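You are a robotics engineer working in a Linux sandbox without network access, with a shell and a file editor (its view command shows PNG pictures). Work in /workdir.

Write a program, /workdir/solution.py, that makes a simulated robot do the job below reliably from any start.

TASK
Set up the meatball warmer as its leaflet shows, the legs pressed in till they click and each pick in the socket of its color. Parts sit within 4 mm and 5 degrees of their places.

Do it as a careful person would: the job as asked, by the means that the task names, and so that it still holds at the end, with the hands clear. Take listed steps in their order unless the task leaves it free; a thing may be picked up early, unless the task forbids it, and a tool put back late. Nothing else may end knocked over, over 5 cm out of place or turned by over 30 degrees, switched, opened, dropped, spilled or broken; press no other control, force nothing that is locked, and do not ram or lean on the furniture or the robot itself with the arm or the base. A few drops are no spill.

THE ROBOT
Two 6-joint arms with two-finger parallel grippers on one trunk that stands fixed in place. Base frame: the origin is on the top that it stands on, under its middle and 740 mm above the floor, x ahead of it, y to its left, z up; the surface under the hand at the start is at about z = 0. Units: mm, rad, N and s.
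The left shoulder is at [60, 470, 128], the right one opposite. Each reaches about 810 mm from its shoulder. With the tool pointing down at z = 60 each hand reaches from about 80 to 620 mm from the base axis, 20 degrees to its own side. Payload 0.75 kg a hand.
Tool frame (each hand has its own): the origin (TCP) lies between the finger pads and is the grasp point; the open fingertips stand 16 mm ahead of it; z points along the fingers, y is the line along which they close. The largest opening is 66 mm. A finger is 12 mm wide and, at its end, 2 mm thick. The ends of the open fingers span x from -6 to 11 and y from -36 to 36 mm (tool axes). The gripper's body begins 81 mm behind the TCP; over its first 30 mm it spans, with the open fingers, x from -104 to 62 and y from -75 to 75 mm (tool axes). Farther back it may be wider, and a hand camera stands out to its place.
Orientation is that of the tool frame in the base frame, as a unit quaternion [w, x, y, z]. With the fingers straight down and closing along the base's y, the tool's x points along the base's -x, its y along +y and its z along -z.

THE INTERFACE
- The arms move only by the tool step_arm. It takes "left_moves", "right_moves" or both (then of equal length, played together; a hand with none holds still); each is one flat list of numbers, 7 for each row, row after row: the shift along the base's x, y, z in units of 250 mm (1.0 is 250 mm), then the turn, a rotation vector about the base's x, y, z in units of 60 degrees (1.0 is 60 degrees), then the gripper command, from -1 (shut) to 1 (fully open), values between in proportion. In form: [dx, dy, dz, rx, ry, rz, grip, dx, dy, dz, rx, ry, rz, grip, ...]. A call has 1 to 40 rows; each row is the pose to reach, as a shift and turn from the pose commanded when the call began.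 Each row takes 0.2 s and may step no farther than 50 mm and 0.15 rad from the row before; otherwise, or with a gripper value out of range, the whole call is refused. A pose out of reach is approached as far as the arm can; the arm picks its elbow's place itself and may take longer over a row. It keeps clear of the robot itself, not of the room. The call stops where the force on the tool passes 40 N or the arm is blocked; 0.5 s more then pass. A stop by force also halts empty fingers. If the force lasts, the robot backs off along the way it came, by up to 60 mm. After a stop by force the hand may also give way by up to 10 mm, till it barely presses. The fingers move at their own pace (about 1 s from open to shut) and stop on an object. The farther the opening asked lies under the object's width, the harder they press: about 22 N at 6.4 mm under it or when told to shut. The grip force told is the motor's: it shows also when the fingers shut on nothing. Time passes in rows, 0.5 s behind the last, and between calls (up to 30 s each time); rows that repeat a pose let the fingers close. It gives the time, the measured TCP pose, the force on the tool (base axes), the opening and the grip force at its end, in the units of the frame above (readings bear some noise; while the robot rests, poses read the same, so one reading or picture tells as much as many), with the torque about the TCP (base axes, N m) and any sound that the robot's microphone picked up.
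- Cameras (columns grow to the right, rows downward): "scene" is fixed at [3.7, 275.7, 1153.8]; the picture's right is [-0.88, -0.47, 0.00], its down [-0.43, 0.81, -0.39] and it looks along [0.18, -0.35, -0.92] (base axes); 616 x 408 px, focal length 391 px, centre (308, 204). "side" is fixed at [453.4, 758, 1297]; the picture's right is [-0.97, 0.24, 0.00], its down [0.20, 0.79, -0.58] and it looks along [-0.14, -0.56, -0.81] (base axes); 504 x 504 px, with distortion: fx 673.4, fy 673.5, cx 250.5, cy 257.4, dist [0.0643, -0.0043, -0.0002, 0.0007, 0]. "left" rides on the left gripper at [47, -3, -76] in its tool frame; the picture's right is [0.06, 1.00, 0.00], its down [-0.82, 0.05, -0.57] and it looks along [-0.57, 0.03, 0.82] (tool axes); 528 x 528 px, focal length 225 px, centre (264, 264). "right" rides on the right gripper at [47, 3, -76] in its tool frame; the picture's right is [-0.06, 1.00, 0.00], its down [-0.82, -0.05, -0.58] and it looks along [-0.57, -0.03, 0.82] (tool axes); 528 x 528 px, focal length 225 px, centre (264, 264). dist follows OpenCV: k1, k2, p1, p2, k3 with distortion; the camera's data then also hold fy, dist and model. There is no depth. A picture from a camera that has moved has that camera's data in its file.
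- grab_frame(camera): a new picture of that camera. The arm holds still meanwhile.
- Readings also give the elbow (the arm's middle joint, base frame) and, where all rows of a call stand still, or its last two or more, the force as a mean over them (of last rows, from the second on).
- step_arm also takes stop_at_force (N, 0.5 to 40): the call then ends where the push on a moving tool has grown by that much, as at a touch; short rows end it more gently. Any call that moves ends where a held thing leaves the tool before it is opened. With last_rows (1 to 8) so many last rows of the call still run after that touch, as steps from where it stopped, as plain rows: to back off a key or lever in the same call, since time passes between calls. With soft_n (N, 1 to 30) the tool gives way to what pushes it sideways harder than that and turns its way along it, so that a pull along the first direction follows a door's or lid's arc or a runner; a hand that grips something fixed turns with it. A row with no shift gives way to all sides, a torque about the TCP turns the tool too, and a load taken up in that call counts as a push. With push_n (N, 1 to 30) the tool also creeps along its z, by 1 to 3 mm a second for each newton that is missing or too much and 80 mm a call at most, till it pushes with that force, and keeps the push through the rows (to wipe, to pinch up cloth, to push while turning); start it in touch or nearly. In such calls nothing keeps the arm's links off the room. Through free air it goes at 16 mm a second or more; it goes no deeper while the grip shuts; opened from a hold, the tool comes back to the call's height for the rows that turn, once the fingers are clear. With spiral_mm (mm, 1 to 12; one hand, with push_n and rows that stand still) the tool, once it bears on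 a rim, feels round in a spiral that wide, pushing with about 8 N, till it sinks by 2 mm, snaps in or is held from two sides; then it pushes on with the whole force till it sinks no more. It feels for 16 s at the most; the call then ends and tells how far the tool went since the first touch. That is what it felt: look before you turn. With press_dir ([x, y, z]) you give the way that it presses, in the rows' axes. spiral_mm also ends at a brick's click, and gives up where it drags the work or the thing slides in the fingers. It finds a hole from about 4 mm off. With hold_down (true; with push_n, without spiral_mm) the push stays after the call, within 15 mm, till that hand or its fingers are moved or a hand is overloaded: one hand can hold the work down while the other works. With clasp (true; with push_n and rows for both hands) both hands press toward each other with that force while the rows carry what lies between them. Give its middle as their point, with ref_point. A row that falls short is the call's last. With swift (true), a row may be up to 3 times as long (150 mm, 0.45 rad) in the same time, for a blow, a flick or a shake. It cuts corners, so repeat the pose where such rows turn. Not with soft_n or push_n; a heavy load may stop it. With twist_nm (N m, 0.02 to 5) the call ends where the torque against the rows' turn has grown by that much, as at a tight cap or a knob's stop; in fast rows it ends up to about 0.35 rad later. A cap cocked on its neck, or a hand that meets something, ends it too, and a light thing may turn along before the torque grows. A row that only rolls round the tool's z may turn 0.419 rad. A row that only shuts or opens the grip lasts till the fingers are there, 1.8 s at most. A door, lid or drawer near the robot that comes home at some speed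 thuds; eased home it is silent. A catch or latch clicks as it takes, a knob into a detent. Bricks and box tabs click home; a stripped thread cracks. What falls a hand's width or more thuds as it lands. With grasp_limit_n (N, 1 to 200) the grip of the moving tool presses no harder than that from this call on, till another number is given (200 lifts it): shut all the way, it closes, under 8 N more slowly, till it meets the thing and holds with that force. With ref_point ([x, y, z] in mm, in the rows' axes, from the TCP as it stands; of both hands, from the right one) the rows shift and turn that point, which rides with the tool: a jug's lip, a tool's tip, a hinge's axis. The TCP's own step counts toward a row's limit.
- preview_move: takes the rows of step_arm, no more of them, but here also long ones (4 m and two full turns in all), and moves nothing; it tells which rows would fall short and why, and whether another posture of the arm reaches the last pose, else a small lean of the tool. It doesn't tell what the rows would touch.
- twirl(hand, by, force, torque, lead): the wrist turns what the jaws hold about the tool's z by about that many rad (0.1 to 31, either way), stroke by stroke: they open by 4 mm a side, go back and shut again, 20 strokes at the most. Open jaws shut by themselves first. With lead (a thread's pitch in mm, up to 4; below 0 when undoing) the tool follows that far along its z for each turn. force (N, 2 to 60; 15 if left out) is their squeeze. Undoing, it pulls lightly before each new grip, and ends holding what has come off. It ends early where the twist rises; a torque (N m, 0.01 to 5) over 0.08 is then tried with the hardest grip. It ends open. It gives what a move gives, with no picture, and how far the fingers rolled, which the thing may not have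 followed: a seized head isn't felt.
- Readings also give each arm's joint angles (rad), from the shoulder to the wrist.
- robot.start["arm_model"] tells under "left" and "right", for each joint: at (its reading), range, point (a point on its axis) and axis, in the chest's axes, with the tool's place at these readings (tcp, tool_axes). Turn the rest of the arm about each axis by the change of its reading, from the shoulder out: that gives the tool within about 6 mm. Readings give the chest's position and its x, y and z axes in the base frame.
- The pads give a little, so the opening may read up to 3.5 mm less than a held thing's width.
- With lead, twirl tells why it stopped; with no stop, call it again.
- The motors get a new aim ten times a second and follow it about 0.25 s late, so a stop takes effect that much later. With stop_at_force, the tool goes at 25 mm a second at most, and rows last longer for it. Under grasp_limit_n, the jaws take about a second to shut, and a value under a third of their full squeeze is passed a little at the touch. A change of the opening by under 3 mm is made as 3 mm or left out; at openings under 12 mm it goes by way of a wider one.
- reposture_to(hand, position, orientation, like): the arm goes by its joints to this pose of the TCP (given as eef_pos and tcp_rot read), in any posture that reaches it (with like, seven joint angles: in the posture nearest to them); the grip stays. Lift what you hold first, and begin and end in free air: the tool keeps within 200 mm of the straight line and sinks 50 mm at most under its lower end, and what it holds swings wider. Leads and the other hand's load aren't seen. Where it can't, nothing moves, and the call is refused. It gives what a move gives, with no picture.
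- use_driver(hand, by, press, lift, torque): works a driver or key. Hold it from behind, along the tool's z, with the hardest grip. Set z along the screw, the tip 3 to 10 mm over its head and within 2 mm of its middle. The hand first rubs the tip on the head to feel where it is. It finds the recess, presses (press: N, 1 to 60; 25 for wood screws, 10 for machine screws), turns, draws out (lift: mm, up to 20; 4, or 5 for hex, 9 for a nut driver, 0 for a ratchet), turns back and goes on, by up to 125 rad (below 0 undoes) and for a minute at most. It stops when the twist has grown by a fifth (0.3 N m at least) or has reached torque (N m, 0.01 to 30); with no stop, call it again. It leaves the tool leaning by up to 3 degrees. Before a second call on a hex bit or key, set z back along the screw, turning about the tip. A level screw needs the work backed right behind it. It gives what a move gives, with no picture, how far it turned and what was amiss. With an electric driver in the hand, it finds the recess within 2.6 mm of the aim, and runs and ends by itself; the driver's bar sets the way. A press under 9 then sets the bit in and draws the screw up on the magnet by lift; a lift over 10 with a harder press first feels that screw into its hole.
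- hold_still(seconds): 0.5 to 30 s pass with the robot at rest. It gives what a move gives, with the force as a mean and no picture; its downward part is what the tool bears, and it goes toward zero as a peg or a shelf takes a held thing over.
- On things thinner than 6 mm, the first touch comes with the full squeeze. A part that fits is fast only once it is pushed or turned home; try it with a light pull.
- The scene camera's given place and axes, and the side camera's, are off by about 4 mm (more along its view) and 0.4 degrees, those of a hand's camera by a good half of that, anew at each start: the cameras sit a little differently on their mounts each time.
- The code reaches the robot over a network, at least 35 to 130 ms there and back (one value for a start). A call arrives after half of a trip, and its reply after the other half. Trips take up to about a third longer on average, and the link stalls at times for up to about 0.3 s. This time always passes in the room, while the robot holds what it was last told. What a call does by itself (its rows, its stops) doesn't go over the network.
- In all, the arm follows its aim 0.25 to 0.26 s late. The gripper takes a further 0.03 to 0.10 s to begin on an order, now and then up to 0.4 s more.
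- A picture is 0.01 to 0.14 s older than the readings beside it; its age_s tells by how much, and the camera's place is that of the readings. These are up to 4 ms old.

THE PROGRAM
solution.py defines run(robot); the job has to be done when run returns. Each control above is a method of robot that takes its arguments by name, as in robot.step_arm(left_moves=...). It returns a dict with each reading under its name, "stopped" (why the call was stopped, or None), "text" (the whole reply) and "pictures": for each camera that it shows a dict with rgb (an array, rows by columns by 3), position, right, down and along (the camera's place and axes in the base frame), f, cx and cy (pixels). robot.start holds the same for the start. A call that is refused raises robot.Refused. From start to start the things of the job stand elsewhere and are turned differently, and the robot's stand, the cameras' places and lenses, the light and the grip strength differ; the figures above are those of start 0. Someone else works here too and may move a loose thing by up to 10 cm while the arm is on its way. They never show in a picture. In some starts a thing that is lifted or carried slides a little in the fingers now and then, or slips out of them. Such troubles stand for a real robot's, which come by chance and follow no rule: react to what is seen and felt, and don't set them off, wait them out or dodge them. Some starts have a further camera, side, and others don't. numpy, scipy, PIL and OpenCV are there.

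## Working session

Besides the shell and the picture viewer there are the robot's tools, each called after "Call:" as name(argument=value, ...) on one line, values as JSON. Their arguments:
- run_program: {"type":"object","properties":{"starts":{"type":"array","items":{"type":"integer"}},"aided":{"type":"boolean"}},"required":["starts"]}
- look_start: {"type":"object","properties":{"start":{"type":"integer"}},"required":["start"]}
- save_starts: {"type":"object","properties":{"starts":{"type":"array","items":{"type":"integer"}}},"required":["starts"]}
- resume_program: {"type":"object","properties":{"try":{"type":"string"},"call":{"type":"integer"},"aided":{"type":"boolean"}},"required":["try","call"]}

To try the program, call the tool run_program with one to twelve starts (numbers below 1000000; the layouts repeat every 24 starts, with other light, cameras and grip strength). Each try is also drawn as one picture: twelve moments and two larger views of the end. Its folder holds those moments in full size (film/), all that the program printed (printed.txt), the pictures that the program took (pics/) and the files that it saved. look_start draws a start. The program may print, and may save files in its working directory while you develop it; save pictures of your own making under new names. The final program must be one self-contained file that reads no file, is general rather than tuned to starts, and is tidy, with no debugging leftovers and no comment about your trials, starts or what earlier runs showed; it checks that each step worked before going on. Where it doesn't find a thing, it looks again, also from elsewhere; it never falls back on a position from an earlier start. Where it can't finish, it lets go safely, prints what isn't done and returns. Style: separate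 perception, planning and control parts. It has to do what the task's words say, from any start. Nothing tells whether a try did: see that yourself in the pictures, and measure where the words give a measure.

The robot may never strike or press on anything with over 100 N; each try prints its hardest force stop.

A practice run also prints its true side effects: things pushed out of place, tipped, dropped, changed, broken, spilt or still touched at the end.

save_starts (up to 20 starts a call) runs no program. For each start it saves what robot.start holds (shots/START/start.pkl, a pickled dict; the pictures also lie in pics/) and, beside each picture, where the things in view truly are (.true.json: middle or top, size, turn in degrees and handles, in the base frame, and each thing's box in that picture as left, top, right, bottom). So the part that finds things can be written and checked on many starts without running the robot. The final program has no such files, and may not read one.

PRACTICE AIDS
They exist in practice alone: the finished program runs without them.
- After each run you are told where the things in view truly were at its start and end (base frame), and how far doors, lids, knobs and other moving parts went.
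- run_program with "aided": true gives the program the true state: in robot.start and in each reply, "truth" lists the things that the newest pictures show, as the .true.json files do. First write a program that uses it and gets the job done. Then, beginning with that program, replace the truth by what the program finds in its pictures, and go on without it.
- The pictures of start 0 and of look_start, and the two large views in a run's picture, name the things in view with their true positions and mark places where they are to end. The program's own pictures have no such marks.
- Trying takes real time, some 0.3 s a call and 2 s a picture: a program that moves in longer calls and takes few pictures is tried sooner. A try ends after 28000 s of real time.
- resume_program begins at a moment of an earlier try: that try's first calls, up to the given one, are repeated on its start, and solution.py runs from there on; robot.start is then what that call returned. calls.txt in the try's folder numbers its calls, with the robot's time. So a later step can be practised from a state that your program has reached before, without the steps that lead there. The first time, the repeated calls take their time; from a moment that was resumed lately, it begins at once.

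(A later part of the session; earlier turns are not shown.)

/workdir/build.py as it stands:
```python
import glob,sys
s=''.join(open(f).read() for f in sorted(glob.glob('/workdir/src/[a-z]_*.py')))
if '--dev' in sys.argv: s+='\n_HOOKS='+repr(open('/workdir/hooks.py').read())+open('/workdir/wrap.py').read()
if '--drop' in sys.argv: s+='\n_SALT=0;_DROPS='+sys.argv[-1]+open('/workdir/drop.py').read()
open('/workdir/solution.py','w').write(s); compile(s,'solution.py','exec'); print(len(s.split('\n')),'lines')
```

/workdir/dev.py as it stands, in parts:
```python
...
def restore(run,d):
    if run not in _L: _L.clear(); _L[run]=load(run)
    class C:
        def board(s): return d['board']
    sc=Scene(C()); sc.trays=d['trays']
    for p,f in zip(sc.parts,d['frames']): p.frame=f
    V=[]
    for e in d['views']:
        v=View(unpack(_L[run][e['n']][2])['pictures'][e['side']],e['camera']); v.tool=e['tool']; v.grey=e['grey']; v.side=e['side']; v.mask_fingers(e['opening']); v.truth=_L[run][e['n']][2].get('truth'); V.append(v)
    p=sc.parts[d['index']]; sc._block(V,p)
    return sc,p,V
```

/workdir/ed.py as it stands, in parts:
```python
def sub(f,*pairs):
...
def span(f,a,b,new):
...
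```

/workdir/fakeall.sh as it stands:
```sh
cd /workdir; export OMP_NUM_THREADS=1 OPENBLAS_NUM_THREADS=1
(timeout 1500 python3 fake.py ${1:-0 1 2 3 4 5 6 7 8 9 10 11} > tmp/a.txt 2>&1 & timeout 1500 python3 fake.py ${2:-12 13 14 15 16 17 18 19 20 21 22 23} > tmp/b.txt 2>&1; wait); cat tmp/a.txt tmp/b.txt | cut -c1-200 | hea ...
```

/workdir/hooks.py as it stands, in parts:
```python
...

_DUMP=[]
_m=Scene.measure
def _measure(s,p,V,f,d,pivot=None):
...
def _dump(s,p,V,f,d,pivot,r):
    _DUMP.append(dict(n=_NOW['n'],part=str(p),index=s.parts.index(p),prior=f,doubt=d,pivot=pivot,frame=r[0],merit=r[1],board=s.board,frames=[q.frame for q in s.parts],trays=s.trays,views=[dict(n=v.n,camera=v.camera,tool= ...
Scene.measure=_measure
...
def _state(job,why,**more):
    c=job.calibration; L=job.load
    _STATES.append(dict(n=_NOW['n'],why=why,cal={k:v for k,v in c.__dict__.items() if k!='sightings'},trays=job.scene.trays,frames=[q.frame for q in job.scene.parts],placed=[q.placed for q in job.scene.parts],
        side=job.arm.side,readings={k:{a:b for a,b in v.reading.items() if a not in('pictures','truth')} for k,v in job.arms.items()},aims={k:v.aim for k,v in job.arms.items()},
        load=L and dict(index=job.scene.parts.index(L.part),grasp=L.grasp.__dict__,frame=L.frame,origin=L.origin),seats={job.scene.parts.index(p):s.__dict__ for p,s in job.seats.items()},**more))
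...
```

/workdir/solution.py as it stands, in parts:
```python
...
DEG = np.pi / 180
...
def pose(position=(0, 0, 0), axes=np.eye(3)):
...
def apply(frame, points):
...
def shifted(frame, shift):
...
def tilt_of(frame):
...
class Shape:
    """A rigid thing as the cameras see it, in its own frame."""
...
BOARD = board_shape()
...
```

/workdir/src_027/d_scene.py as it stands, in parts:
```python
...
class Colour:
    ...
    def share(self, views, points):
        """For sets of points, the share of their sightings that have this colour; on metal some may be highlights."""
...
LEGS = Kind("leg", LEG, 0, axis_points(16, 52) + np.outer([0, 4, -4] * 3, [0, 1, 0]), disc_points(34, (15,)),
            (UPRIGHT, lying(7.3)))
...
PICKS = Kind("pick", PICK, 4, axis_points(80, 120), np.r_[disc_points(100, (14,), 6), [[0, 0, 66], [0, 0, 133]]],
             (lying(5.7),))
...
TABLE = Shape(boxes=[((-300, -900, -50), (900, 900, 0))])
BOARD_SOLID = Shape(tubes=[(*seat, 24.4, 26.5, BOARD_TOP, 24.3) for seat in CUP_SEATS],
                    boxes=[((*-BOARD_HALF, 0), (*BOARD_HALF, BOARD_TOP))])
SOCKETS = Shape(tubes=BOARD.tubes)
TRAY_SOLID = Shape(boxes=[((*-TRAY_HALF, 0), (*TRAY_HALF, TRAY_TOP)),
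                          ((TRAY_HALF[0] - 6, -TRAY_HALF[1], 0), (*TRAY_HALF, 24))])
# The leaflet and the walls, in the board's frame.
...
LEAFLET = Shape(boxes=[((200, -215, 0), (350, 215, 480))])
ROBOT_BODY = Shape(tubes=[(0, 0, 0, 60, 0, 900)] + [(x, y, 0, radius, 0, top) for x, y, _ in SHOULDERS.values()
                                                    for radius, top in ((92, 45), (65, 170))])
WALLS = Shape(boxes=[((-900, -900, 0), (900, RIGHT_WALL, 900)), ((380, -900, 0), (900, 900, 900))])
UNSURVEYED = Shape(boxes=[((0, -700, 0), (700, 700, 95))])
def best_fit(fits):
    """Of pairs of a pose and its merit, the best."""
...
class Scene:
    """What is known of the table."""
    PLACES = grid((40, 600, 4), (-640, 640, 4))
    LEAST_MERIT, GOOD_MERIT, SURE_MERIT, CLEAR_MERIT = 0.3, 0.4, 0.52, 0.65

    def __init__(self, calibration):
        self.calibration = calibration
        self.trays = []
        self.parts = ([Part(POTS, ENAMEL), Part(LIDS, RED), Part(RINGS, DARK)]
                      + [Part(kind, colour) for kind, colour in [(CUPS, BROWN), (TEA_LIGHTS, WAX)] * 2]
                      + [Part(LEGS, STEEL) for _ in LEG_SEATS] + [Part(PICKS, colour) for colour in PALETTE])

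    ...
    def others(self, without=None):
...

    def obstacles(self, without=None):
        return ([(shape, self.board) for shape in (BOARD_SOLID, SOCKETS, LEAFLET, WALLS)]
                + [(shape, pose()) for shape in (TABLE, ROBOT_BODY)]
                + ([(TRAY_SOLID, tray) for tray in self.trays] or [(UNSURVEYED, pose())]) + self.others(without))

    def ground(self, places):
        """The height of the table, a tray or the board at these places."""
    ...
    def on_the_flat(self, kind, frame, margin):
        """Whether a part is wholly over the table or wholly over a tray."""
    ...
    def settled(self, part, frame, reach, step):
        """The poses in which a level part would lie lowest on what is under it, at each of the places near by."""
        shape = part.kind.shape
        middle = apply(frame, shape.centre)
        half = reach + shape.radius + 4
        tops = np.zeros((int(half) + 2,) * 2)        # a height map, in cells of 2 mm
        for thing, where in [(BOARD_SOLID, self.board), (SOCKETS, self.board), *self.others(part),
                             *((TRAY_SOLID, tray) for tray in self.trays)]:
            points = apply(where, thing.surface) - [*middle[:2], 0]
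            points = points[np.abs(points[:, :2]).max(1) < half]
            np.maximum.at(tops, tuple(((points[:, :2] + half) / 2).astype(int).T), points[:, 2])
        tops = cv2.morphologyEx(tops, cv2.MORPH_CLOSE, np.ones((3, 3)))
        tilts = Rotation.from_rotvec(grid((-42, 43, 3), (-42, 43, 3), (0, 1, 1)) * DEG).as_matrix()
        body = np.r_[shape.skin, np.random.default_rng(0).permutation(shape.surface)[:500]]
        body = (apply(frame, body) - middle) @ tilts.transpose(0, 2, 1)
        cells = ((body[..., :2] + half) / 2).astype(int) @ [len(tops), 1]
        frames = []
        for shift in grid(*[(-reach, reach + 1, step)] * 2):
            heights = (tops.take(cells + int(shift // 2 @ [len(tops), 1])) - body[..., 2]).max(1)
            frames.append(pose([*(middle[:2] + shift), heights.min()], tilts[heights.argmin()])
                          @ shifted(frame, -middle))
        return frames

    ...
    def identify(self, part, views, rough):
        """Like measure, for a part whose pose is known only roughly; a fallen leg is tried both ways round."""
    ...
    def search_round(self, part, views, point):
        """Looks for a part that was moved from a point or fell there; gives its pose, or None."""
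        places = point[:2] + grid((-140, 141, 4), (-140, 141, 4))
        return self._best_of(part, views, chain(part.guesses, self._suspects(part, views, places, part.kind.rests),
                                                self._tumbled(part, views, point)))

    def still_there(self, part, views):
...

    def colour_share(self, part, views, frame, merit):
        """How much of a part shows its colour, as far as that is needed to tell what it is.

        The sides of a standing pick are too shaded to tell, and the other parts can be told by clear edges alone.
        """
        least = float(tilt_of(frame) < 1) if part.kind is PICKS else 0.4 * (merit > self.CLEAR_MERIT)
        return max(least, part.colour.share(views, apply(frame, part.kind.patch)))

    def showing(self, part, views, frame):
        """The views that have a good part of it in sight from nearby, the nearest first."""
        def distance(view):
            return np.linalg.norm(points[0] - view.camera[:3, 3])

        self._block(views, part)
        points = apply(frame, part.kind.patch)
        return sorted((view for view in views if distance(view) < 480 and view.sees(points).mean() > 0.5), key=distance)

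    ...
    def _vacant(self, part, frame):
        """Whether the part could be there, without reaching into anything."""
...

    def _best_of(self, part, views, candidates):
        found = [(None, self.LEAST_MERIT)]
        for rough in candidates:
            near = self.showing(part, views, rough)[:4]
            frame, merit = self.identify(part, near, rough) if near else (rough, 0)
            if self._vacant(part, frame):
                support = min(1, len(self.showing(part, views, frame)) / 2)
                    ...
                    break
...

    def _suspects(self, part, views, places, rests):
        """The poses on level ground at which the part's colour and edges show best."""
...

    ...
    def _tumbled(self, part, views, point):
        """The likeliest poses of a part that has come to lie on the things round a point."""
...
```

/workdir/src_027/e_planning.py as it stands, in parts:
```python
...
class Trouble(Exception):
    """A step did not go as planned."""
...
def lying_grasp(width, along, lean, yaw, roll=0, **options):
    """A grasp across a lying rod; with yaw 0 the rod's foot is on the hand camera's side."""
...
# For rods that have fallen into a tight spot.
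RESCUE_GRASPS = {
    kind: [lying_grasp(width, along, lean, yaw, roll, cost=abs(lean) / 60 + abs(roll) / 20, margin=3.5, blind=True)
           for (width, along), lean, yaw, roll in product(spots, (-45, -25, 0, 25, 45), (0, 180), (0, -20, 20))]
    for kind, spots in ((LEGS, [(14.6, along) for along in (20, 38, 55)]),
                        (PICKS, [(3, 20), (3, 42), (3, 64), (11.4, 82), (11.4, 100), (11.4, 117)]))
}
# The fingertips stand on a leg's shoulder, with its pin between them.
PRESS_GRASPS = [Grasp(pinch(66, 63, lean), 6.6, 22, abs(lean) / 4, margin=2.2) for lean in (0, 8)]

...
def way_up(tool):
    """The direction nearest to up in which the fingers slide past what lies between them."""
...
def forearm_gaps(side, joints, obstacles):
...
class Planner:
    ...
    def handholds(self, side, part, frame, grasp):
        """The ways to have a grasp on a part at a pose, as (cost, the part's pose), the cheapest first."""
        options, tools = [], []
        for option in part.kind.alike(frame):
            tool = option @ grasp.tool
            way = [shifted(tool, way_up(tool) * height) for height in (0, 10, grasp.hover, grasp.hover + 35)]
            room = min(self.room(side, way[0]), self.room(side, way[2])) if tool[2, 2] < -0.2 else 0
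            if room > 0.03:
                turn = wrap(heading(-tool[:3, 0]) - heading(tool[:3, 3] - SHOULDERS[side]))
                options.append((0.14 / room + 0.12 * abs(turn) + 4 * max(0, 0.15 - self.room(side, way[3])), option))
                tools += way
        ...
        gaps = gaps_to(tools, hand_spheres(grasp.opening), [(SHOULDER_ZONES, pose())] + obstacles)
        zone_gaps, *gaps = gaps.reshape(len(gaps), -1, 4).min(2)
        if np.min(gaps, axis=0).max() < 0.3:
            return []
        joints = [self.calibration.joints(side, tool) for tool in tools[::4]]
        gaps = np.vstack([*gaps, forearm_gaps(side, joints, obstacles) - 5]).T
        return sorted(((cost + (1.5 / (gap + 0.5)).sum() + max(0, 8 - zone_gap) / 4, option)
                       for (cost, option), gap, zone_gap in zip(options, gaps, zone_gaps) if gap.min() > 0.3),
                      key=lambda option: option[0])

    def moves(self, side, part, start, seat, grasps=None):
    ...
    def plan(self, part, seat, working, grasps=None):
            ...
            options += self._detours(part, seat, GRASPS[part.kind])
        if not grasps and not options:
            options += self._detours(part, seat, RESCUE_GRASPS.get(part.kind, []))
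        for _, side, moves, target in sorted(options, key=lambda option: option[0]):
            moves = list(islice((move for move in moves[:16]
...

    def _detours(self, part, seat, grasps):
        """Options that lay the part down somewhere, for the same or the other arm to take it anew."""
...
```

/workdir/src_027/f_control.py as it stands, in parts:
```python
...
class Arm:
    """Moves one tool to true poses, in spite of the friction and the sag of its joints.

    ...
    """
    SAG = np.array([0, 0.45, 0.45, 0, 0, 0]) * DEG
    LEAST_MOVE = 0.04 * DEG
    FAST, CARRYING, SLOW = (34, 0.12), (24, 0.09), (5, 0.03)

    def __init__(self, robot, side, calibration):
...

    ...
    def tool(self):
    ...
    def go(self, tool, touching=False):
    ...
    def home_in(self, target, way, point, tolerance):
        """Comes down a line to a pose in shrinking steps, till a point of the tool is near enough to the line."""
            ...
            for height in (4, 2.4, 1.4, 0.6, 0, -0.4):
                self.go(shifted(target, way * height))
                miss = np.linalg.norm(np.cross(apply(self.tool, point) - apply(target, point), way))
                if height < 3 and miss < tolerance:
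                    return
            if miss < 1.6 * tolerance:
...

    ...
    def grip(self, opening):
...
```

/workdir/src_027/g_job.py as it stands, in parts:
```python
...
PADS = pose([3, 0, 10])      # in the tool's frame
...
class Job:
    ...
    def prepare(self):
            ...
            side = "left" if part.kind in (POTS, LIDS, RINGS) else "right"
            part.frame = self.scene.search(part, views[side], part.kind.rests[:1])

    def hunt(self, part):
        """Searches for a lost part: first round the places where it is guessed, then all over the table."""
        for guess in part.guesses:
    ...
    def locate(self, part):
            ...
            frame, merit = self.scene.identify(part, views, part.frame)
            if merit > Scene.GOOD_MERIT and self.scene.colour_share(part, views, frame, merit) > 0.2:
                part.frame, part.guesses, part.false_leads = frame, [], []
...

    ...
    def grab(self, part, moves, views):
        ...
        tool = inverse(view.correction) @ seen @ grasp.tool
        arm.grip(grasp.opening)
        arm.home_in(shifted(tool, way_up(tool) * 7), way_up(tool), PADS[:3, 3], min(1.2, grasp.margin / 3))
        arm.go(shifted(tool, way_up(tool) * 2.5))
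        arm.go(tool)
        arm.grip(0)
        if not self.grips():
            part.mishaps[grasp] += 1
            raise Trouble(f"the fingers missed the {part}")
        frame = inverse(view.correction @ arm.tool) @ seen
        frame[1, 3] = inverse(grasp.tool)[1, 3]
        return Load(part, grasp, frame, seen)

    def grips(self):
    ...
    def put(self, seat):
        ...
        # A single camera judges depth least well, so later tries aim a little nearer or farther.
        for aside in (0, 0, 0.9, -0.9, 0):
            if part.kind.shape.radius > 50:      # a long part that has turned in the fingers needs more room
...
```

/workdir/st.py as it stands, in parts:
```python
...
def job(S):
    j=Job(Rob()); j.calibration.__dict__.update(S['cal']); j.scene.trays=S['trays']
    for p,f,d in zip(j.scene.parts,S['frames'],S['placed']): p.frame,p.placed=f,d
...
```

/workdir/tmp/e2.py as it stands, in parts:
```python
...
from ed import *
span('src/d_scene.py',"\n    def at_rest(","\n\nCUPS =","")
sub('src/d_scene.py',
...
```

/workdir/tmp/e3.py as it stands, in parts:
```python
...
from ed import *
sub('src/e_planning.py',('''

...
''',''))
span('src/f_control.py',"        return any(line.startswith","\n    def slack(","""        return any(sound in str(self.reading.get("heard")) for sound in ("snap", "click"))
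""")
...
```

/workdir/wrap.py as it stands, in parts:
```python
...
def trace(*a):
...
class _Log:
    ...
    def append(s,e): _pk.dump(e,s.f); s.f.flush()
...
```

View /workdir/tmp/m.png

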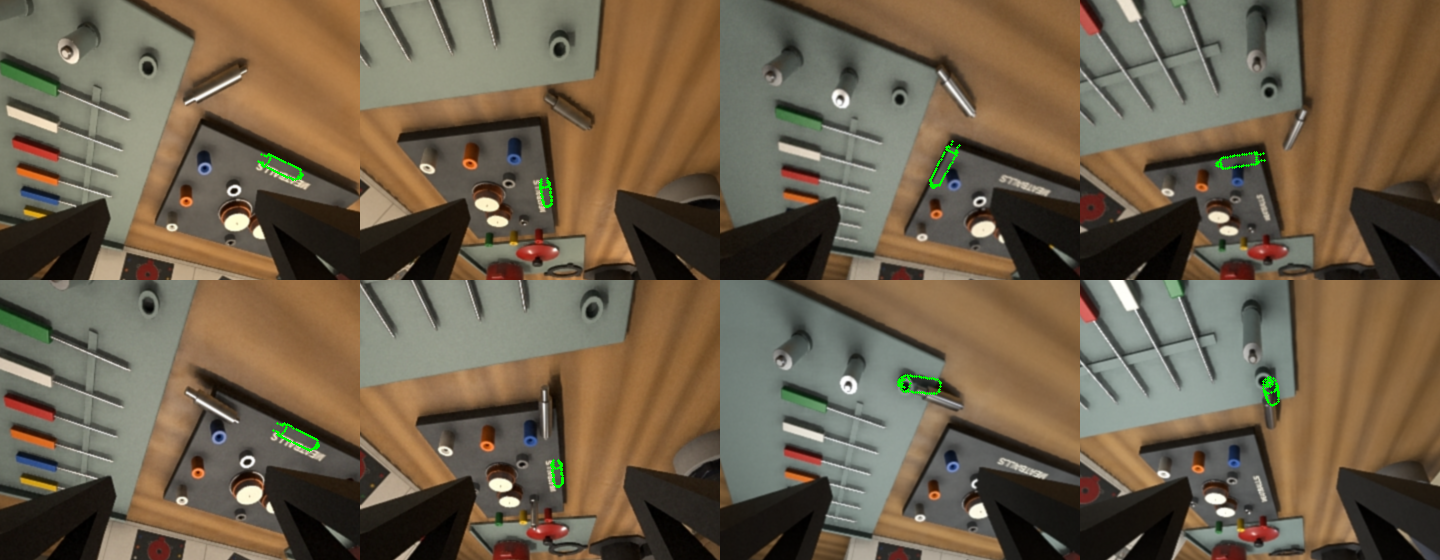

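```bash
cd /workdir && cat > tmp/e1.py <<'E'
import sys; sys.path.insert(0,'/workdir')
from ed import *
span('src/d_scene.py','    def colour_share(','    def showing(','''    def recognises(self, part, views, frame, merit):
        """Whether a fit from nearby is truly the part; any straight edge fits half of a fallen leg."""
        least = self.CLEAR_MERIT if part.kind is LEGS and tilt_of(frame) > 0.3 else self.GOOD_MERIT
        return merit > least and self.colour_share(part, views, frame, merit) > 0.2

    def colour_share(self, part, views, frame, merit):
        """How much of a part shows its colour, as far as that is needed to tell what it is."""
        if part.kind is PICKS:
            least = float(tilt_of(frame) < 1)      # the sides of a standing pick are too shaded to tell
        else:
            least = 0.5 * (merit > self.CLEAR_MERIT or part.colour.shiny and tilt_of(frame) > 0.3)
        return max(least, part.colour.share(views, apply(frame, part.kind.patch)))

''')
sub('src/d_scene.py',
('0.3, 0.4, 0.52, 0.65','0.3, 0.4, 0.52, 0.55'),
('''self._tumbled(part, views, point)))
''','''self._tumbled(part, views, point)), point)
'''),
('''SOCKETS = Shape(tubes=BOARD.tubes)
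''','''SOCKETS = Shape(tubes=BOARD.tubes)
LEG_HOLDER = Shape(tubes=[(0, 0, 4.7, 8.5, 0, 11)])
'''),
('''        self.trays = []
''','''        self.trays = []
        self.holders = []      # on the tray, where the legs stood
'''),
('''    def obstacles(self, without=None):
        return ([(shape, self.board) for shape in (BOARD_SOLID, SOCKETS, LEAFLET, WALLS)]
                + [(shape, pose()) for shape in (TABLE, ROBOT_BODY)]
                + ([(TRAY_SOLID, tray) for tray in self.trays] or [(UNSURVEYED, pose())]) + self.others(without))
''','''    def supports(self, without=None):
        """All that a part may come to lie on, but for the table."""
        return ([(BOARD_SOLID, self.board), (SOCKETS, self.board)] + [(TRAY_SOLID, tray) for tray in self.trays]
                + [(LEG_HOLDER, holder) for holder in self.holders] + self.others(without))

    def obstacles(self, without=None):
        room = [(LEAFLET, self.board), (WALLS, self.board), (TABLE, pose()), (ROBOT_BODY, pose())]
        return room + self.supports(without) + ([] if self.trays else [(UNSURVEYED, pose())])
'''),
('''        for thing, where in [(BOARD_SOLID, self.board), (SOCKETS, self.board), *self.others(part),
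                             *((TRAY_SOLID, tray) for tray in self.trays)]:
''','''        for thing, where in self.supports(part):
'''))
span('src/d_scene.py','    def _best_of(','    def _suspects(','''    def _best_of(self, part, views, candidates, point=None):
        """The pose that shows best, if any does; those far from the point or on a false lead count for less."""
        found = [(None, 0)]
        for rough in candidates:
            near = self.showing(part, views, rough)[:4]
            frame, merit = self.identify(part, near, rough) if near else (rough, 0)
            centre = apply(frame, part.kind.shape.centre)
            merit *= (min(1, len(self.showing(part, views, frame)) / 2)
                      * np.sqrt(self.colour_share(part, near, frame, merit))
                      * 0.75**sum(np.linalg.norm(centre - lead) < 15 for lead in part.false_leads))
            if merit > self.LEAST_MERIT and self._vacant(part, frame):
                if merit > self.SURE_MERIT and self.on_the_flat(part.kind, frame, 1):
                    return frame
                found.append((frame, merit * (1 if point is None else 1 - np.linalg.norm(centre - point) / 400)))
        return best_fit(found)[0]

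''')
sub('src/g_job.py',
('''if merit > Scene.GOOD_MERIT and self.scene.colour_share(part, views, frame, merit) > 0.2:''','''if self.scene.recognises(part, views, frame, merit):'''),
('''part.kind.rests[:1])
''','''part.kind.rests[:1])
            if part.kind is LEGS and part.frame is not None:
                self.scene.holders.append(part.frame)
'''),
('''        arm.grip(grasp.opening)
        arm.home_in(shifted(tool, way_up(tool) * 7), way_up(tool), PADS[:3, 3], min(1.2, grasp.margin / 3))
        arm.go(shifted(tool, way_up(tool) * 2.5))
        arm.go(tool)
        arm.grip(0)
        if not self.grips():
            part.mishaps[grasp] += 1
            raise Trouble(f"the fingers missed the {part}")
''','''        try:
            arm.grip(grasp.opening)
            arm.home_in(shifted(tool, way_up(tool) * 7), way_up(tool), PADS[:3, 3], min(1.2, grasp.margin / 3))
            arm.go(shifted(tool, way_up(tool) * 2.5))
            arm.go(tool)
            arm.grip(0)
            if not self.grips():
                raise Trouble(f"the fingers missed the {part}")
        except Trouble:
            part.mishaps[grasp] += 1
            raise
'''),
('(0, 0, 0.9, -0.9, 0):','(0, 0, 0.9, -0.9, 1.8, -1.8):'))
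sub('src/f_control.py',
('''                self.go(shifted(target, way * height))
''','''                self.go(shifted(target, way * height))
                if (self.tool[:3, 3] - target[:3, 3]) @ way > height + self.MOST_LAG:
                    raise Trouble(f"the {self.side} hand meets something on its way down")
'''),
('''    LEAST_MOVE = 0.04 * DEG
''','''    LEAST_MOVE = 0.04 * DEG
    MOST_LAG = 8.0
'''))
sub('src/e_planning.py',
('''            way = [shifted(tool, way_up(tool) * height) for height in (0, 10, grasp.hover, grasp.hover + 35)]
            room = min(self.room(side, way[0]), self.room(side, way[2])) if tool[2, 2] < -0.2 else 0
''','''            way = [shifted(tool, way_up(tool) * height) for height in heights]
            room = min(self.room(side, way[0]), self.room(side, way[-2])) if tool[2, 2] < -0.2 else 0
'''),
('''        options, tools = [], []
''','''        heights = (0, 6, 16, grasp.hover, grasp.hover + 35)
        options, tools = [], []
'''),
('self.room(side, way[3])), option))','self.room(side, way[-1])), option))'),
('''        zone_gaps, *gaps = gaps.reshape(len(gaps), -1, 4).min(2)
        if np.min(gaps, axis=0).max() < 0.3:
            return []
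        joints = [self.calibration.joints(side, tool) for tool in tools[::4]]
        gaps = np.vstack([*gaps, forearm_gaps(side, joints, obstacles) - 5]).T
        return sorted(((cost + (1.5 / (gap + 0.5)).sum() + max(0, 8 - zone_gap) / 4, option)
                       for (cost, option), gap, zone_gap in zip(options, gaps, zone_gaps) if gap.min() > 0.3),
                      key=lambda option: option[0])
''','''        zone_gaps, *gaps = gaps.reshape(len(gaps), -1, len(heights))
        if np.min(gaps, axis=(0, 2)).max() < 0.3:
            return []
        # Passing close by something on the way down is riskier than ending close over the ground.
        risks = 2.5 * np.maximum(0, 2.5 - np.min(gaps, axis=0)[:, 1:].min(1)) + np.maximum(0, 8 - zone_gaps.min(1)) / 4
        joints = [self.calibration.joints(side, tool) for tool in tools[::len(heights)]]
        gaps = np.vstack([np.min(gaps, axis=2), forearm_gaps(side, joints, obstacles) - 5]).T
        return sorted(((cost + risk + (1.5 / (gap + 0.5)).sum(), option)
                       for (cost, option), gap, risk in zip(options, gaps, risks) if gap.min() > 0.3),
                      key=lambda option: option[0])
'''),
('''        if not grasps and not options:
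            options += self._detours(part, seat, RESCUE_GRASPS.get(part.kind, []))
''','''            if part.mishaps or not options:
                options += self._detours(part, seat, RESCUE_GRASPS.get(part.kind, []))
'''))
span('src/e_planning.py','RESCUE_GRASPS = {','# The fingertips stand','''RESCUE_GRASPS = {
    kind: [lying_grasp(width, along, lean, yaw, roll, margin=3.5, blind=True,
                       cost=0.5 + abs(along - balance) / 30 + abs(lean) / 60 + abs(roll) / 20)
           for (width, along), lean, yaw, roll in product(spots, (-45, -25, 0, 25, 45), (0, 180), (0, -20, 20))]
    for kind, balance, spots in ((LEGS, 38, [(14.6, along) for along in (20, 38, 55)]),
                                 (PICKS, 82, [(3, 20), (3, 42), (3, 64), (11.4, 82), (11.4, 100), (11.4, 117)]))
}
''')
sub('hooks.py',("_DUMP=[]\n","""_go=Arm.go
def _going(s,tool,touching=False):
    _go(s,tool,touching); lag=s.tool[2,3]-tool[2,3]
    if lag>4 and not touching: trace('      LAG',float(lag),float(s.push))
Arm.go=_going
_DUMP=[]
"""),("trays=job.scene.trays,frames","trays=job.scene.trays,holders=job.scene.holders,frames"),("trays=s.trays,views","trays=s.trays,holders=s.holders,views"))
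sub('dev.py',("sc.trays=d['trays']","sc.trays=d['trays']; sc.holders=d.get('holders',[])"))
sub('st.py',("j.scene.trays=S['trays']","j.scene.trays=S['trays']; j.scene.holders=S.get('holders',[])"))
E
python3 tmp/e1.py && python3 build.py && awk 'length>120' solution.py; (python3 tmp/a4.py 3102:327 3103:435 3104:552 3105:342 > tmp/o1.txt & python3 tmp/a4.py 3104:333 3101:403 3101:494 3105:473 > tmp/o2.txt; wait); cut -c1-60 tmp/o1.txt tmp/o2.txt; sed -n 40,50p fake.py | cut -c1-260
```

```text
2071 lines
3102:327 point [ 235. -208.   35.] miss 65 71 s 0.31/0.00/41
3103:435 point [ 223. -255.   45.] miss 7 56 s 0.23/0.50/67>
3104:552 point [ 262. -173.   35.] miss 0 61 s 0.44/0.35/36>
3105:342 point [ 222. -256.   45.] miss 52 53 s 0.55/0.54/53
3104:333 point [ 215. -337.   44.] miss 0 69 s 0.48/0.54/65>
3101:403 point [ 216. -255.   45.] miss 0 55 s 0.41/0.50/62>
3101:494 point [ 254. -247.   45.] miss 9 49 s 0.16/0.10/91>
3105:473 point [ 271. -279.   45.] miss 0 55 s 0.24/0.20/71>
        if not left or p.frame is not None: return p.frame
        n=str(p).split()[-1]; t=next(t for t in left if t['name'].split()[-1]==n and (n!='pick' or p.colour.name in t['name'])); left.remove(t); c=np.array(t['centre'])
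        R=rot_x(90*DEG) if n=='pick' else rot_z((t['yaw']-30*(n=='ring'))*DEG)
        if t['tilt'] and n!='pick':
            d=c[:2]-(s.board@pose([14,300*np.sign(c[1]),0]))[:2,3]; e=np.abs(d)-TRAY_HALF; o=np.zeros(3); o[e.argmax()]=np.sign(d[e.argmax()]); R=rotation(np.cross(UP,o)*t['tilt']*DEG)@R
        NOW.setdefault('cover',[]).append(len(s.showing(p,V,pose(c,R)@pose([0,0,-H[n]]))))
        return pose(c,R)@pose([0,0,-H[n]])
    Scene.search=Scene.search_round=search; Scene._likeliest=None; Scene.follow_in_hand=lambda s,p,v,f,*a:(f,.8); Scene.colour_share=lambda *a:1; Scene.still_there=lambda *a:True; _NOW['fake']=1
    def grips(s): return True
    Job.grips=grips
    return F
```

```bash
cd /workdir && python3 build.py --dev && cp tmp/fakeall.txt tmp/fakeall_old.txt; (bash fakeall.sh > tmp/fakeall.txt 2>&1 &) ; sleep 575
```

```text
2124 lines
```

```bash
cd /workdir && while pgrep -f fake.py >/dev/null; do sleep 5; done; cut -c1-150 tmp/fakeall.txt
```

```text
0 sim 1114 cpu 67 cover 3 plans 22 max cost 5.56 options 0 ['right 5.56 7 to [87.8 24.7 5.7]', 'left 4.38 1 to [389.8 60.2 21.7]']
1 sim 1112 cpu 68 cover 3 plans 22 max cost 5.2 options 0 ['right 4.61 4 to [ 156.8 -252.2', 'left 5.09 0 to [398.5 64.6 21.7]']
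2 sim 1098 cpu 56 cover 3 plans 22 max cost 5.5 options 0 ['right 5.50 9 to [ 65.9 185.4', 'left 4.76 1 to [385.9 66.9 21.7]']
3 sim 1114 cpu 65 cover 3 plans 22 max cost 5.35 options 0 ['right 4.53 4 to [ 169.4 -259.5', 'left 5.08 0 to [402.7 59.6 21.7]']
4 sim 1142 cpu 64 cover 2 plans 22 max cost 5.28 options 0 ['right 4.87 6 to [ 158.4 -209.6', 'left 5.16 0 to [384.9 111.4 21.7]']
5 sim 1082 cpu 53 cover 3 plans 22 max cost 5.39 options 0 ['right 5.39 9 to [ 71.2 188.4', 'left 4.54 1 to [395.2 65.4 21.7]']
6 sim 1111 cpu 66 cover 2 plans 22 max cost 5.97 options 0 ['right 5.97 2 to [81.6 16.6 5.7]', 'left 4.40 1 to [378.2 59.7 21.7]']
7 sim 1105 cpu 65 cover 3 plans 22 max cost 5.34 options 0 ['right 4.62 4 to [ 158.7 -249.3', 'left 5.34 0 to [394.3 68. 21.7]']
8 sim 1148 cpu 73 cover 3 plans 22 max cost 6.35 options 0 ['right 5.45 6 to [ 147.4 -209.6', 'left 6.24 0 to [372.7 109.6 21.7]']
9 sim 1111 cpu 71 cover 3 plans 22 max cost 5.38 options 0 ['right 4.62 4 to [ 167.1 -245.4', 'left 5.38 0 to [393.1 74.2 21.7]']
10 sim 1103 cpu 64 cover 3 plans 22 max cost 5.93 options 0 ['right 5.93 7 to [82.3 24.9 5.7]', 'left 4.41 1 to [387.9 68.9 21.7]']
11 sim 1082 cpu 61 cover 3 plans 22 max cost 5.5 options 0 ['right 5.50 9 to [ 70.3 191.9', 'left 4.58 1 to [392.1 68.6 21.7]']
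12 sim 1094 cpu 81 cover 3 plans 22 max cost 6.22 options 0 ['right 6.22 2 to [84.3 7.9 5.7]', 'left 4.63 1 to [380.6 69.4 21.7]']
13 sim 1097 cpu 63 cover 3 plans 22 max cost 5.78 options 0 ['right 5.78 7 to [89.6 13.1 5.7]', 'left 4.55 1 to [389.2 70.3 21.7]']
14 sim 1129 cpu 59 cover 2 plans 22 max cost 5.16 options 0 ['right 5.16 8 to [288.9 81. 15.7]', 'left 3.46 0 to [384.3 10.7 21.7]']
15 sim 1101 cpu 62 cover 3 plans 22 max cost 6.05 options 0 ['right 6.05 2 to [78.7 19.7 5.7]', 'left 4.41 1 to [385. 68.5 21.7]']
16 sim 1096 cpu 49 cover 3 plans 22 max cost 5.41 options 0 ['right 4.57 4 to [ 171.3 -249.8', 'left 5.41 0 to [394. 72.2 21.7]']
17 sim 1138 cpu 59 cover 3 plans 22 max cost 5.27 options 0 ['right 4.85 6 to [ 160.5 -206.1', 'left 4.72 0 to [391.2 121.6 21.7]']
18 sim 1112 cpu 61 cover 2 plans 22 max cost 5.59 options 0 ['right 5.59 7 to [85.9 16.8 5.7]', 'left 4.47 1 to [390.6 62.4 21.7]']
19 sim 1136 cpu 64 cover 3 plans 22 max cost 5.99 options 0 ['right 4.89 6 to [ 159.4 -201.8', 'left 4.65 0 to [391.6 117.9 21.7]']
20 sim 1117 cpu 52 cover 3 plans 22 max cost 5.52 options 0 ['right 5.52 7 to [87.7 15.5 5.7]', 'left 4.33 1 to [390.2 56.2 21.7]']
21 sim 1111 cpu 58 cover 3 plans 22 max cost 5.82 options 0 ['right 5.82 2 to [84.2 15.2 5.7]', 'left 4.46 1 to [384.2 63.6 21.7]']
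22 sim 1098 cpu 58 cover 2 plans 22 max cost 5.37 options 0 ['right 5.37 7 to [93.7 14. 5.7]', 'left 4.37 1 to [394.8 60. 21.7]']
23 sim 1079 cpu 62 cover 3 plans 22 max cost 5.42 options 0 ['right 5.42 9 to [ 69.4 180.3', 'left 4.68 1 to [389.7 64.3 21.7]']
```

```bash
cd /workdir && rm -rf src_029 && cp -r src src_029 && python3 build.py --dev --drop '[((CUPS,TEA_LIGHTS),1),((LEGS,),1),((RINGS,POTS,LIDS),1),((PICKS,),2)]'
```

```text
2149 lines
```

Call:
run_program(starts=[3106,3107,3108,3109,3110,3111], aided=true)

```text
start 3106: the program ran to its end; ended at 1735 s after 1150 calls; force stops 0; side effects: none; picture: runs/029_start3106/film.png
truly, at the start (base frame, mm): candle cup middle [141.0, -317.0, 7.0], turned -138.0 degrees; tea light middle [384.0, -440.0, 21.0], turned 90.0 degrees; candle cup middle [309.0, -440.0, 17.0], turned 90.0 degrees; tea light middle [479.0, -439.0, 21.0], turned 21.0 degrees; pot ring middle [256.0, 369.0, 15.0], turned -159.0 degrees; small pot middle [434.0, 280.0, 45.0], turned -90.0 degrees; pot lid middle [314.0, 180.0, 31.0], turned 90.0 degrees; green pick middle [274.0, -323.0, 16.0], turned -101.0 degrees; white pick middle [314.0, -323.0, 16.0], turned -101.0 degrees; red pick middle [354.0, -323.0, 16.0], turned -101.0 degrees; orange pick middle [394.0, -323.0, 16.0], turned -101.0 degrees; blue pick middle [434.0, -323.0, 16.0], turned -101.0 degrees; yellow pick middle [474.0, -323.0, 16.0], turned -101.0 degrees; leg middle [219.0, -255.0, 46.0], turned 90.0 degrees; leg middle [219.0, -310.0, 46.0], turned 90.0 degrees; leg middle [219.0, -365.0, 46.0], turned 90.0 degrees
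truly, at the end (base frame, mm): candle cup middle [342.0, -23.0, 28.0], turned -12.0 degrees; tea light middle [344.0, -76.0, 36.0], turned 145.0 degrees; candle cup middle [343.0, -77.0, 28.0], turned 142.0 degrees; tea light middle [343.0, -22.0, 36.0], turned 80.0 degrees; pot ring middle [342.0, -50.0, 90.0], turned -90.0 degrees; small pot middle [332.0, -50.0, 122.0], turned 179.0 degrees; pot lid middle [332.0, -50.0, 170.0], turned 151.0 degrees; green pick middle [387.0, 64.0, 83.0], turned 90.0 degrees; white pick middle [387.0, -163.0, 83.0], turned -89.0 degrees; red pick middle [277.0, 66.0, 83.0], turned 89.0 degrees; orange pick middle [336.0, -165.0, 83.0], turned -1.0 degrees; blue pick middle [281.0, -166.0, 84.0], turned -90.0 degrees; yellow pick middle [336.0, 63.0, 83.0], turned 90.0 degrees; leg middle [301.0, 7.0, 58.0], turned 130.0 degrees; leg middle [301.0, -107.0, 58.0], turned 103.0 degrees; leg middle [400.0, -50.0, 58.0], turned 78.0 degrees
Trying again, as the candle cup was let go for practice.
Trying again, as the leg was let go for practice.
Trying again, as the pot was let go for practice.
Trying again, as the green pick was let go for practice.
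Trying again, as the orange pick was let go for practice.
The warmer is set up.

start 3107: the program ran to its end; ended at 2635 s after 1123 calls; force stops 0; side effects: none; picture: runs/029_start3107/film.png
truly, at the start (base frame, mm): candle cup middle [121.0, -242.0, 7.0], turned -57.0 degrees; tea light middle [387.0, -482.0, 21.0], turned 89.0 degrees; candle cup middle [297.0, -458.0, 17.0], turned -72.0 degrees; tea light middle [441.0, -447.0, 21.0], turned 90.0 degrees; pot ring middle [248.0, 354.0, 15.0], turned -116.0 degrees; small pot middle [449.0, 362.0, 45.0], turned -111.0 degrees; pot lid middle [314.0, 180.0, 31.0], turned 90.0 degrees; green pick middle [259.0, -330.0, 16.0], turned -100.0 degrees; white pick middle [299.0, -330.0, 16.0], turned -100.0 degrees; red pick middle [339.0, -330.0, 16.0], turned -100.0 degrees; orange pick middle [379.0, -330.0, 16.0], turned -100.0 degrees; blue pick middle [419.0, -330.0, 16.0], turned -100.0 degrees; yellow pick middle [459.0, -329.0, 16.0], turned -100.0 degrees; leg middle [204.0, -263.0, 46.0], turned 90.0 degrees; leg middle [204.0, -318.0, 46.0], turned 90.0 degrees; leg middle [204.0, -373.0, 46.0], turned 90.0 degrees
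truly, at the end (base frame, mm): candle cup middle [341.0, -23.0, 28.0], turned -94.0 degrees; tea light middle [342.0, -76.0, 36.0], turned 175.0 degrees; candle cup middle [342.0, -76.0, 28.0], turned -15.0 degrees; tea light middle [341.0, -22.0, 36.0], turned 173.0 degrees; pot ring middle [248.0, 354.0, 15.0], turned -116.0 degrees; small pot middle [449.0, 362.0, 45.0], turned -111.0 degrees; pot lid middle [314.0, 180.0, 31.0], turned 90.0 degrees; green pick middle [259.0, -330.0, 16.0], turned -96.0 degrees; white pick middle [299.0, -330.0, 16.0], turned -96.0 degrees; red pick middle [339.0, -330.0, 16.0], turned -96.0 degrees; orange pick middle [379.0, -330.0, 16.0], turned -96.0 degrees; blue pick middle [419.0, -330.0, 16.0], turned -96.0 degrees; yellow pick middle [459.0, -329.0, 16.0], turned -96.0 degrees; leg middle [53.0, 149.0, 8.0], turned -56.0 degrees; leg middle [204.0, -318.0, 46.0], turned 90.0 degrees; leg middle [204.0, -373.0, 46.0], turned 90.0 degrees
Trying again, as the candle cup was let go for practice.
Trying again, as the leg was let go for practice.
Trying again, as the leg is not seen clearly.
Trying again, as the leg is not seen clearly.
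Trying again, as the leg is not seen clearly.
Trying again, as the leg is not seen clearly.
Trying again, as the leg is not seen clearly.
Trying again, as the leg is nowhere to be seen.
Trying again, as the leg is not seen clearly.
Trying again, as the leg is not seen clearly.
Trying again, as the leg is not seen clearly.
FAILED the leg does not get into its place
Stopping, as the leg does not get into its place.
Not done, as not in place: pot, lid, pot ring, leg, leg, leg, red pick, orange pick, yellow pick, green pick, blue pick, white pick.

start 3108: the program ran to its end; ended at 1806 s after 1124 calls; force stops 0; side effects: none; picture: runs/029_start3108/film.png
truly, at the start (base frame, mm): candle cup middle [157.0, -243.0, 12.0], turned -107.0 degrees; tea light middle [377.0, -437.0, 21.0], turned 90.0 degrees; candle cup middle [303.0, -480.0, 16.0], turned -168.0 degrees; tea light middle [468.0, -474.0, 21.0], turned -109.0 degrees; pot ring middle [264.0, 362.0, 15.0], turned -176.0 degrees; small pot middle [429.0, 290.0, 45.0], turned -93.0 degrees; pot lid middle [304.0, 196.0, 31.0], turned 87.0 degrees; green pick middle [268.0, -319.0, 16.0], turned -104.0 degrees; white pick middle [308.0, -319.0, 16.0], turned -104.0 degrees; red pick middle [348.0, -319.0, 16.0], turned -104.0 degrees; orange pick middle [388.0, -320.0, 16.0], turned -104.0 degrees; blue pick middle [428.0, -320.0, 16.0], turned -104.0 degrees; yellow pick middle [468.0, -320.0, 16.0], turned -104.0 degrees; leg middle [213.0, -251.0, 46.0], turned 90.0 degrees; leg middle [213.0, -306.0, 46.0], turned 90.0 degrees; leg middle [212.0, -361.0, 46.0], turned 90.0 degrees
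truly, at the end (base frame, mm): candle cup middle [342.0, -23.0, 28.0], turned 169.0 degrees; tea light middle [341.0, -23.0, 36.0], turned 142.0 degrees; candle cup middle [342.0, -76.0, 28.0], turned -41.0 degrees; tea light middle [341.0, -76.0, 36.0], turned -42.0 degrees; pot ring middle [342.0, -50.0, 90.0], turned -90.0 degrees; small pot middle [334.0, -52.0, 122.0], turned 179.0 degrees; pot lid middle [333.0, -51.0, 170.0], turned 153.0 degrees; green pick middle [390.0, 63.0, 83.0], turned 89.0 degrees; white pick middle [387.0, -167.0, 83.0], turned -90.0 degrees; red pick middle [279.0, 68.0, 83.0], turned 90.0 degrees; orange pick middle [336.0, -167.0, 83.0], turned -91.0 degrees; blue pick middle [277.0, -167.0, 83.0], turned -90.0 degrees; yellow pick middle [336.0, 65.0, 84.0], turned 90.0 degrees; leg middle [301.0, 7.0, 58.0], turned 121.0 degrees; leg middle [301.0, -107.0, 58.0], turned 109.0 degrees; leg middle [400.0, -50.0, 58.0], turned 147.0 degrees
Trying again, as the tea light was let go for practice.
Trying again, as the leg was let go for practice.
Trying again, as the pot was let go for practice.
Trying again, as the red pick was let go for practice.
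Trying again, as the blue pick was let go for practice.
The warmer is set up.

start 3109: the program ran to its end; ended at 1944 s after 1166 calls; force stops 0; side effects: none; picture: runs/029_start3109/film.png
truly, at the start (base frame, mm): candle cup middle [139.0, -268.0, 7.0], turned -39.0 degrees; tea light middle [402.0, -424.0, 21.0], turned -168.0 degrees; candle cup middle [309.0, -440.0, 17.0], turned 90.0 degrees; tea light middle [463.0, -430.0, 21.0], turned 122.0 degrees; pot ring middle [163.0, 291.0, 12.0], turned 82.0 degrees; small pot middle [368.0, 391.0, 43.0], turned -97.0 degrees; pot lid middle [314.0, 180.0, 31.0], turned 90.0 degrees; green pick middle [274.0, -322.0, 16.0], turned -101.0 degrees; white pick middle [314.0, -322.0, 16.0], turned -101.0 degrees; red pick middle [354.0, -322.0, 16.0], turned -101.0 degrees; orange pick middle [394.0, -322.0, 16.0], turned -101.0 degrees; blue pick middle [434.0, -322.0, 16.0], turned -101.0 degrees; yellow pick middle [474.0, -322.0, 16.0], turned -101.0 degrees; leg middle [219.0, -255.0, 46.0], turned 90.0 degrees; leg middle [219.0, -310.0, 46.0], turned 90.0 degrees; leg middle [219.0, -365.0, 46.0], turned 90.0 degrees
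truly, at the end (base frame, mm): candle cup middle [342.0, -23.0, 28.0], turned -25.0 degrees; tea light middle [343.0, -76.0, 36.0], turned -109.0 degrees; candle cup middle [343.0, -76.0, 28.0], turned 150.0 degrees; tea light middle [342.0, -22.0, 36.0], turned -180.0 degrees; pot ring middle [342.0, -49.0, 90.0], turned -90.0 degrees; small pot middle [336.0, -50.0, 122.0], turned 180.0 degrees; pot lid middle [335.0, -49.0, 170.0], turned 157.0 degrees; green pick middle [390.0, 67.0, 84.0], turned -1.0 degrees; white pick middle [388.0, -164.0, 84.0], turned -89.0 degrees; red pick middle [277.0, 66.0, 83.0], turned 90.0 degrees; orange pick middle [332.0, -167.0, 83.0], turned -179.0 degrees; blue pick middle [277.0, -167.0, 83.0], turned -88.0 degrees; yellow pick middle [337.0, 66.0, 83.0], turned 90.0 degrees; leg middle [400.0, -50.0, 58.0], turned 75.0 degrees; leg middle [301.0, -107.0, 58.0], turned 33.0 degrees; leg middle [301.0, 7.0, 58.0], turned 92.0 degrees
Trying again, as the tea light was let go for practice.
Trying again, as the leg was let go for practice.
Trying again, as the pot was let go for practice.
Trying again, as the orange pick was let go for practice.
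Trying again, as the blue pick was let go for practice.
The warmer is set up.

start 3110: the program ran to its end; ended at 1754 s after 1132 calls; force stops 0; side effects: none; picture: runs/029_start3110/film.png
truly, at the start (base frame, mm): candle cup middle [188.0, -524.0, 17.0], turned -151.0 degrees; tea light middle [373.0, -523.0, 21.0], turned -95.0 degrees; candle cup middle [302.0, -532.0, 16.0], turned 91.0 degrees; tea light middle [430.0, -527.0, 21.0], turned 171.0 degrees; pot ring middle [209.0, 287.0, 15.0], turned 15.0 degrees; small pot middle [393.0, 276.0, 45.0], turned -76.0 degrees; pot lid middle [301.0, 150.0, 31.0], turned 104.0 degrees; green pick middle [268.0, -370.0, 16.0], turned -105.0 degrees; white pick middle [308.0, -370.0, 16.0], turned -105.0 degrees; red pick middle [348.0, -371.0, 16.0], turned -105.0 degrees; orange pick middle [388.0, -372.0, 16.0], turned -105.0 degrees; blue pick middle [428.0, -373.0, 16.0], turned -105.0 degrees; yellow pick middle [468.0, -373.0, 16.0], turned -105.0 degrees; leg middle [214.0, -301.0, 46.0], turned 89.0 degrees; leg middle [213.0, -356.0, 46.0], turned 89.0 degrees; leg middle [212.0, -411.0, 46.0], turned 89.0 degrees
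truly, at the end (base frame, mm): candle cup middle [342.0, -72.0, 28.0], turned -30.0 degrees; tea light middle [341.0, -72.0, 36.0], turned -24.0 degrees; candle cup middle [341.0, -127.0, 28.0], turned -149.0 degrees; tea light middle [342.0, -128.0, 36.0], turned 163.0 degrees; pot ring middle [331.0, -93.0, 90.0], turned 30.0 degrees; small pot middle [334.0, -100.0, 122.0], turned 179.0 degrees; pot lid middle [335.0, -100.0, 170.0], turned 144.0 degrees; green pick middle [391.0, 17.0, 83.0], turned 89.0 degrees; white pick middle [391.0, -215.0, 84.0], turned -91.0 degrees; red pick middle [281.0, 17.0, 83.0], turned 89.0 degrees; orange pick middle [333.0, -217.0, 83.0], turned -91.0 degrees; blue pick middle [279.0, -218.0, 83.0], turned -180.0 degrees; yellow pick middle [336.0, 16.0, 84.0], turned 91.0 degrees; leg middle [301.0, -43.0, 58.0], turned 88.0 degrees; leg middle [400.0, -100.0, 58.0], turned 74.0 degrees; leg middle [301.0, -157.0, 58.0], turned 115.0 degrees
Trying again, as the tea light was let go for practice.
Trying again, as the leg was let go for practice.
Trying again, as the pot was let go for practice.
Trying again, as the orange pick was let go for practice.
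Trying again, as the blue pick was let go for practice.
The warmer is set up.

start 3111: the program ran to its end; ended at 4654 s after 2271 calls; force stops 2, the hardest at 40 N; side effects: none; picture: runs/029_start3111/film.png
truly, at the start (base frame, mm): candle cup middle [135.0, -274.0, 7.0], turned 41.0 degrees; tea light middle [402.0, -486.0, 18.0], turned 85.0 degrees; candle cup middle [327.0, -454.0, 17.0], turned -63.0 degrees; tea light middle [473.0, -463.0, 21.0], turned 20.0 degrees; pot ring middle [180.0, 339.0, 13.0], turned 1.0 degrees; small pot middle [419.0, 272.0, 45.0], turned -89.0 degrees; pot lid middle [300.0, 170.0, 31.0], turned 91.0 degrees; green pick middle [274.0, -323.0, 16.0], turned -100.0 degrees; white pick middle [314.0, -323.0, 16.0], turned -100.0 degrees; red pick middle [354.0, -323.0, 16.0], turned -100.0 degrees; orange pick middle [394.0, -323.0, 16.0], turned -100.0 degrees; blue pick middle [434.0, -323.0, 16.0], turned -100.0 degrees; yellow pick middle [474.0, -323.0, 16.0], turned -100.0 degrees; leg middle [219.0, -255.0, 46.0], turned 90.0 degrees; leg middle [219.0, -310.0, 46.0], turned 90.0 degrees; leg middle [219.0, -365.0, 46.0], turned 90.0 degrees
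truly, at the end (base frame, mm): candle cup middle [342.0, -77.0, 28.0], turned 100.0 degrees; tea light middle [343.0, -77.0, 36.0], turned -167.0 degrees; candle cup middle [342.0, -23.0, 28.0], turned 36.0 degrees; tea light middle [342.0, -22.0, 36.0], turned 76.0 degrees; pot ring middle [330.0, -57.0, 90.0], turned 150.0 degrees; small pot middle [335.0, -50.0, 122.0], turned -179.0 degrees; pot lid middle [334.0, -50.0, 170.0], turned 159.0 degrees; green pick middle [390.0, 67.0, 83.0], turned 89.0 degrees; white pick middle [389.0, -168.0, 83.0], turned -90.0 degrees; red pick middle [335.0, -309.0, 16.0], turned -1.0 degrees; orange pick middle [333.0, -166.0, 84.0], turned -90.0 degrees; blue pick middle [281.0, -164.0, 84.0], turned -91.0 degrees; yellow pick middle [335.0, 64.0, 84.0], turned 90.0 degrees; leg middle [301.0, 7.0, 58.0], turned 11.0 degrees; leg middle [400.0, -50.0, 58.0], turned 77.0 degrees; leg middle [301.0, -107.0, 58.0], turned 120.0 degrees
Trying again, as the candle cup was let go for practice.
Trying again, as the leg was let go for practice.
Trying again, as the leg is not seen clearly.
Trying again, as the leg is not seen clearly.
Trying again, as the leg is not seen clearly.
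Trying again, as the leg is not seen clearly.
Trying again, as the leg is not seen clearly.
Trying again, as the pot was let go for practice.
Trying again, as the yellow pick was let go for practice.
Trying again, as the red pick was let go for practice.
Trying again, as the red pick is nowhere to be seen.
Trying again, as the red pick is nowhere to be seen.
Trying again, as the red pick is nowhere to be seen.
Trying again, as the red pick is nowhere to be seen.
Trying again, as the red pick is nowhere to be seen.
Trying again, as the red pick is nowhere to be seen.
Trying again, as the red pick is nowhere to be seen.
Trying again, as the red pick is nowhere to be seen.
Trying again, as the red pick is nowhere to be seen.
FAILED the red pick does not get into its place
Trying again, as the right arm was stopped (stopped in row 4 (right hand): the force on the tool passed its limit at 40 N (the readings are from after the stop); the commanded pose is now the measured one).
Trying again, as the right arm was stopped (stopped in row 4 (right hand): the force on the tool passed its limit at 40 N (the readings are from after the stop); the commanded pose is now the measured one).
Not done, as not in place: red pick.
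```

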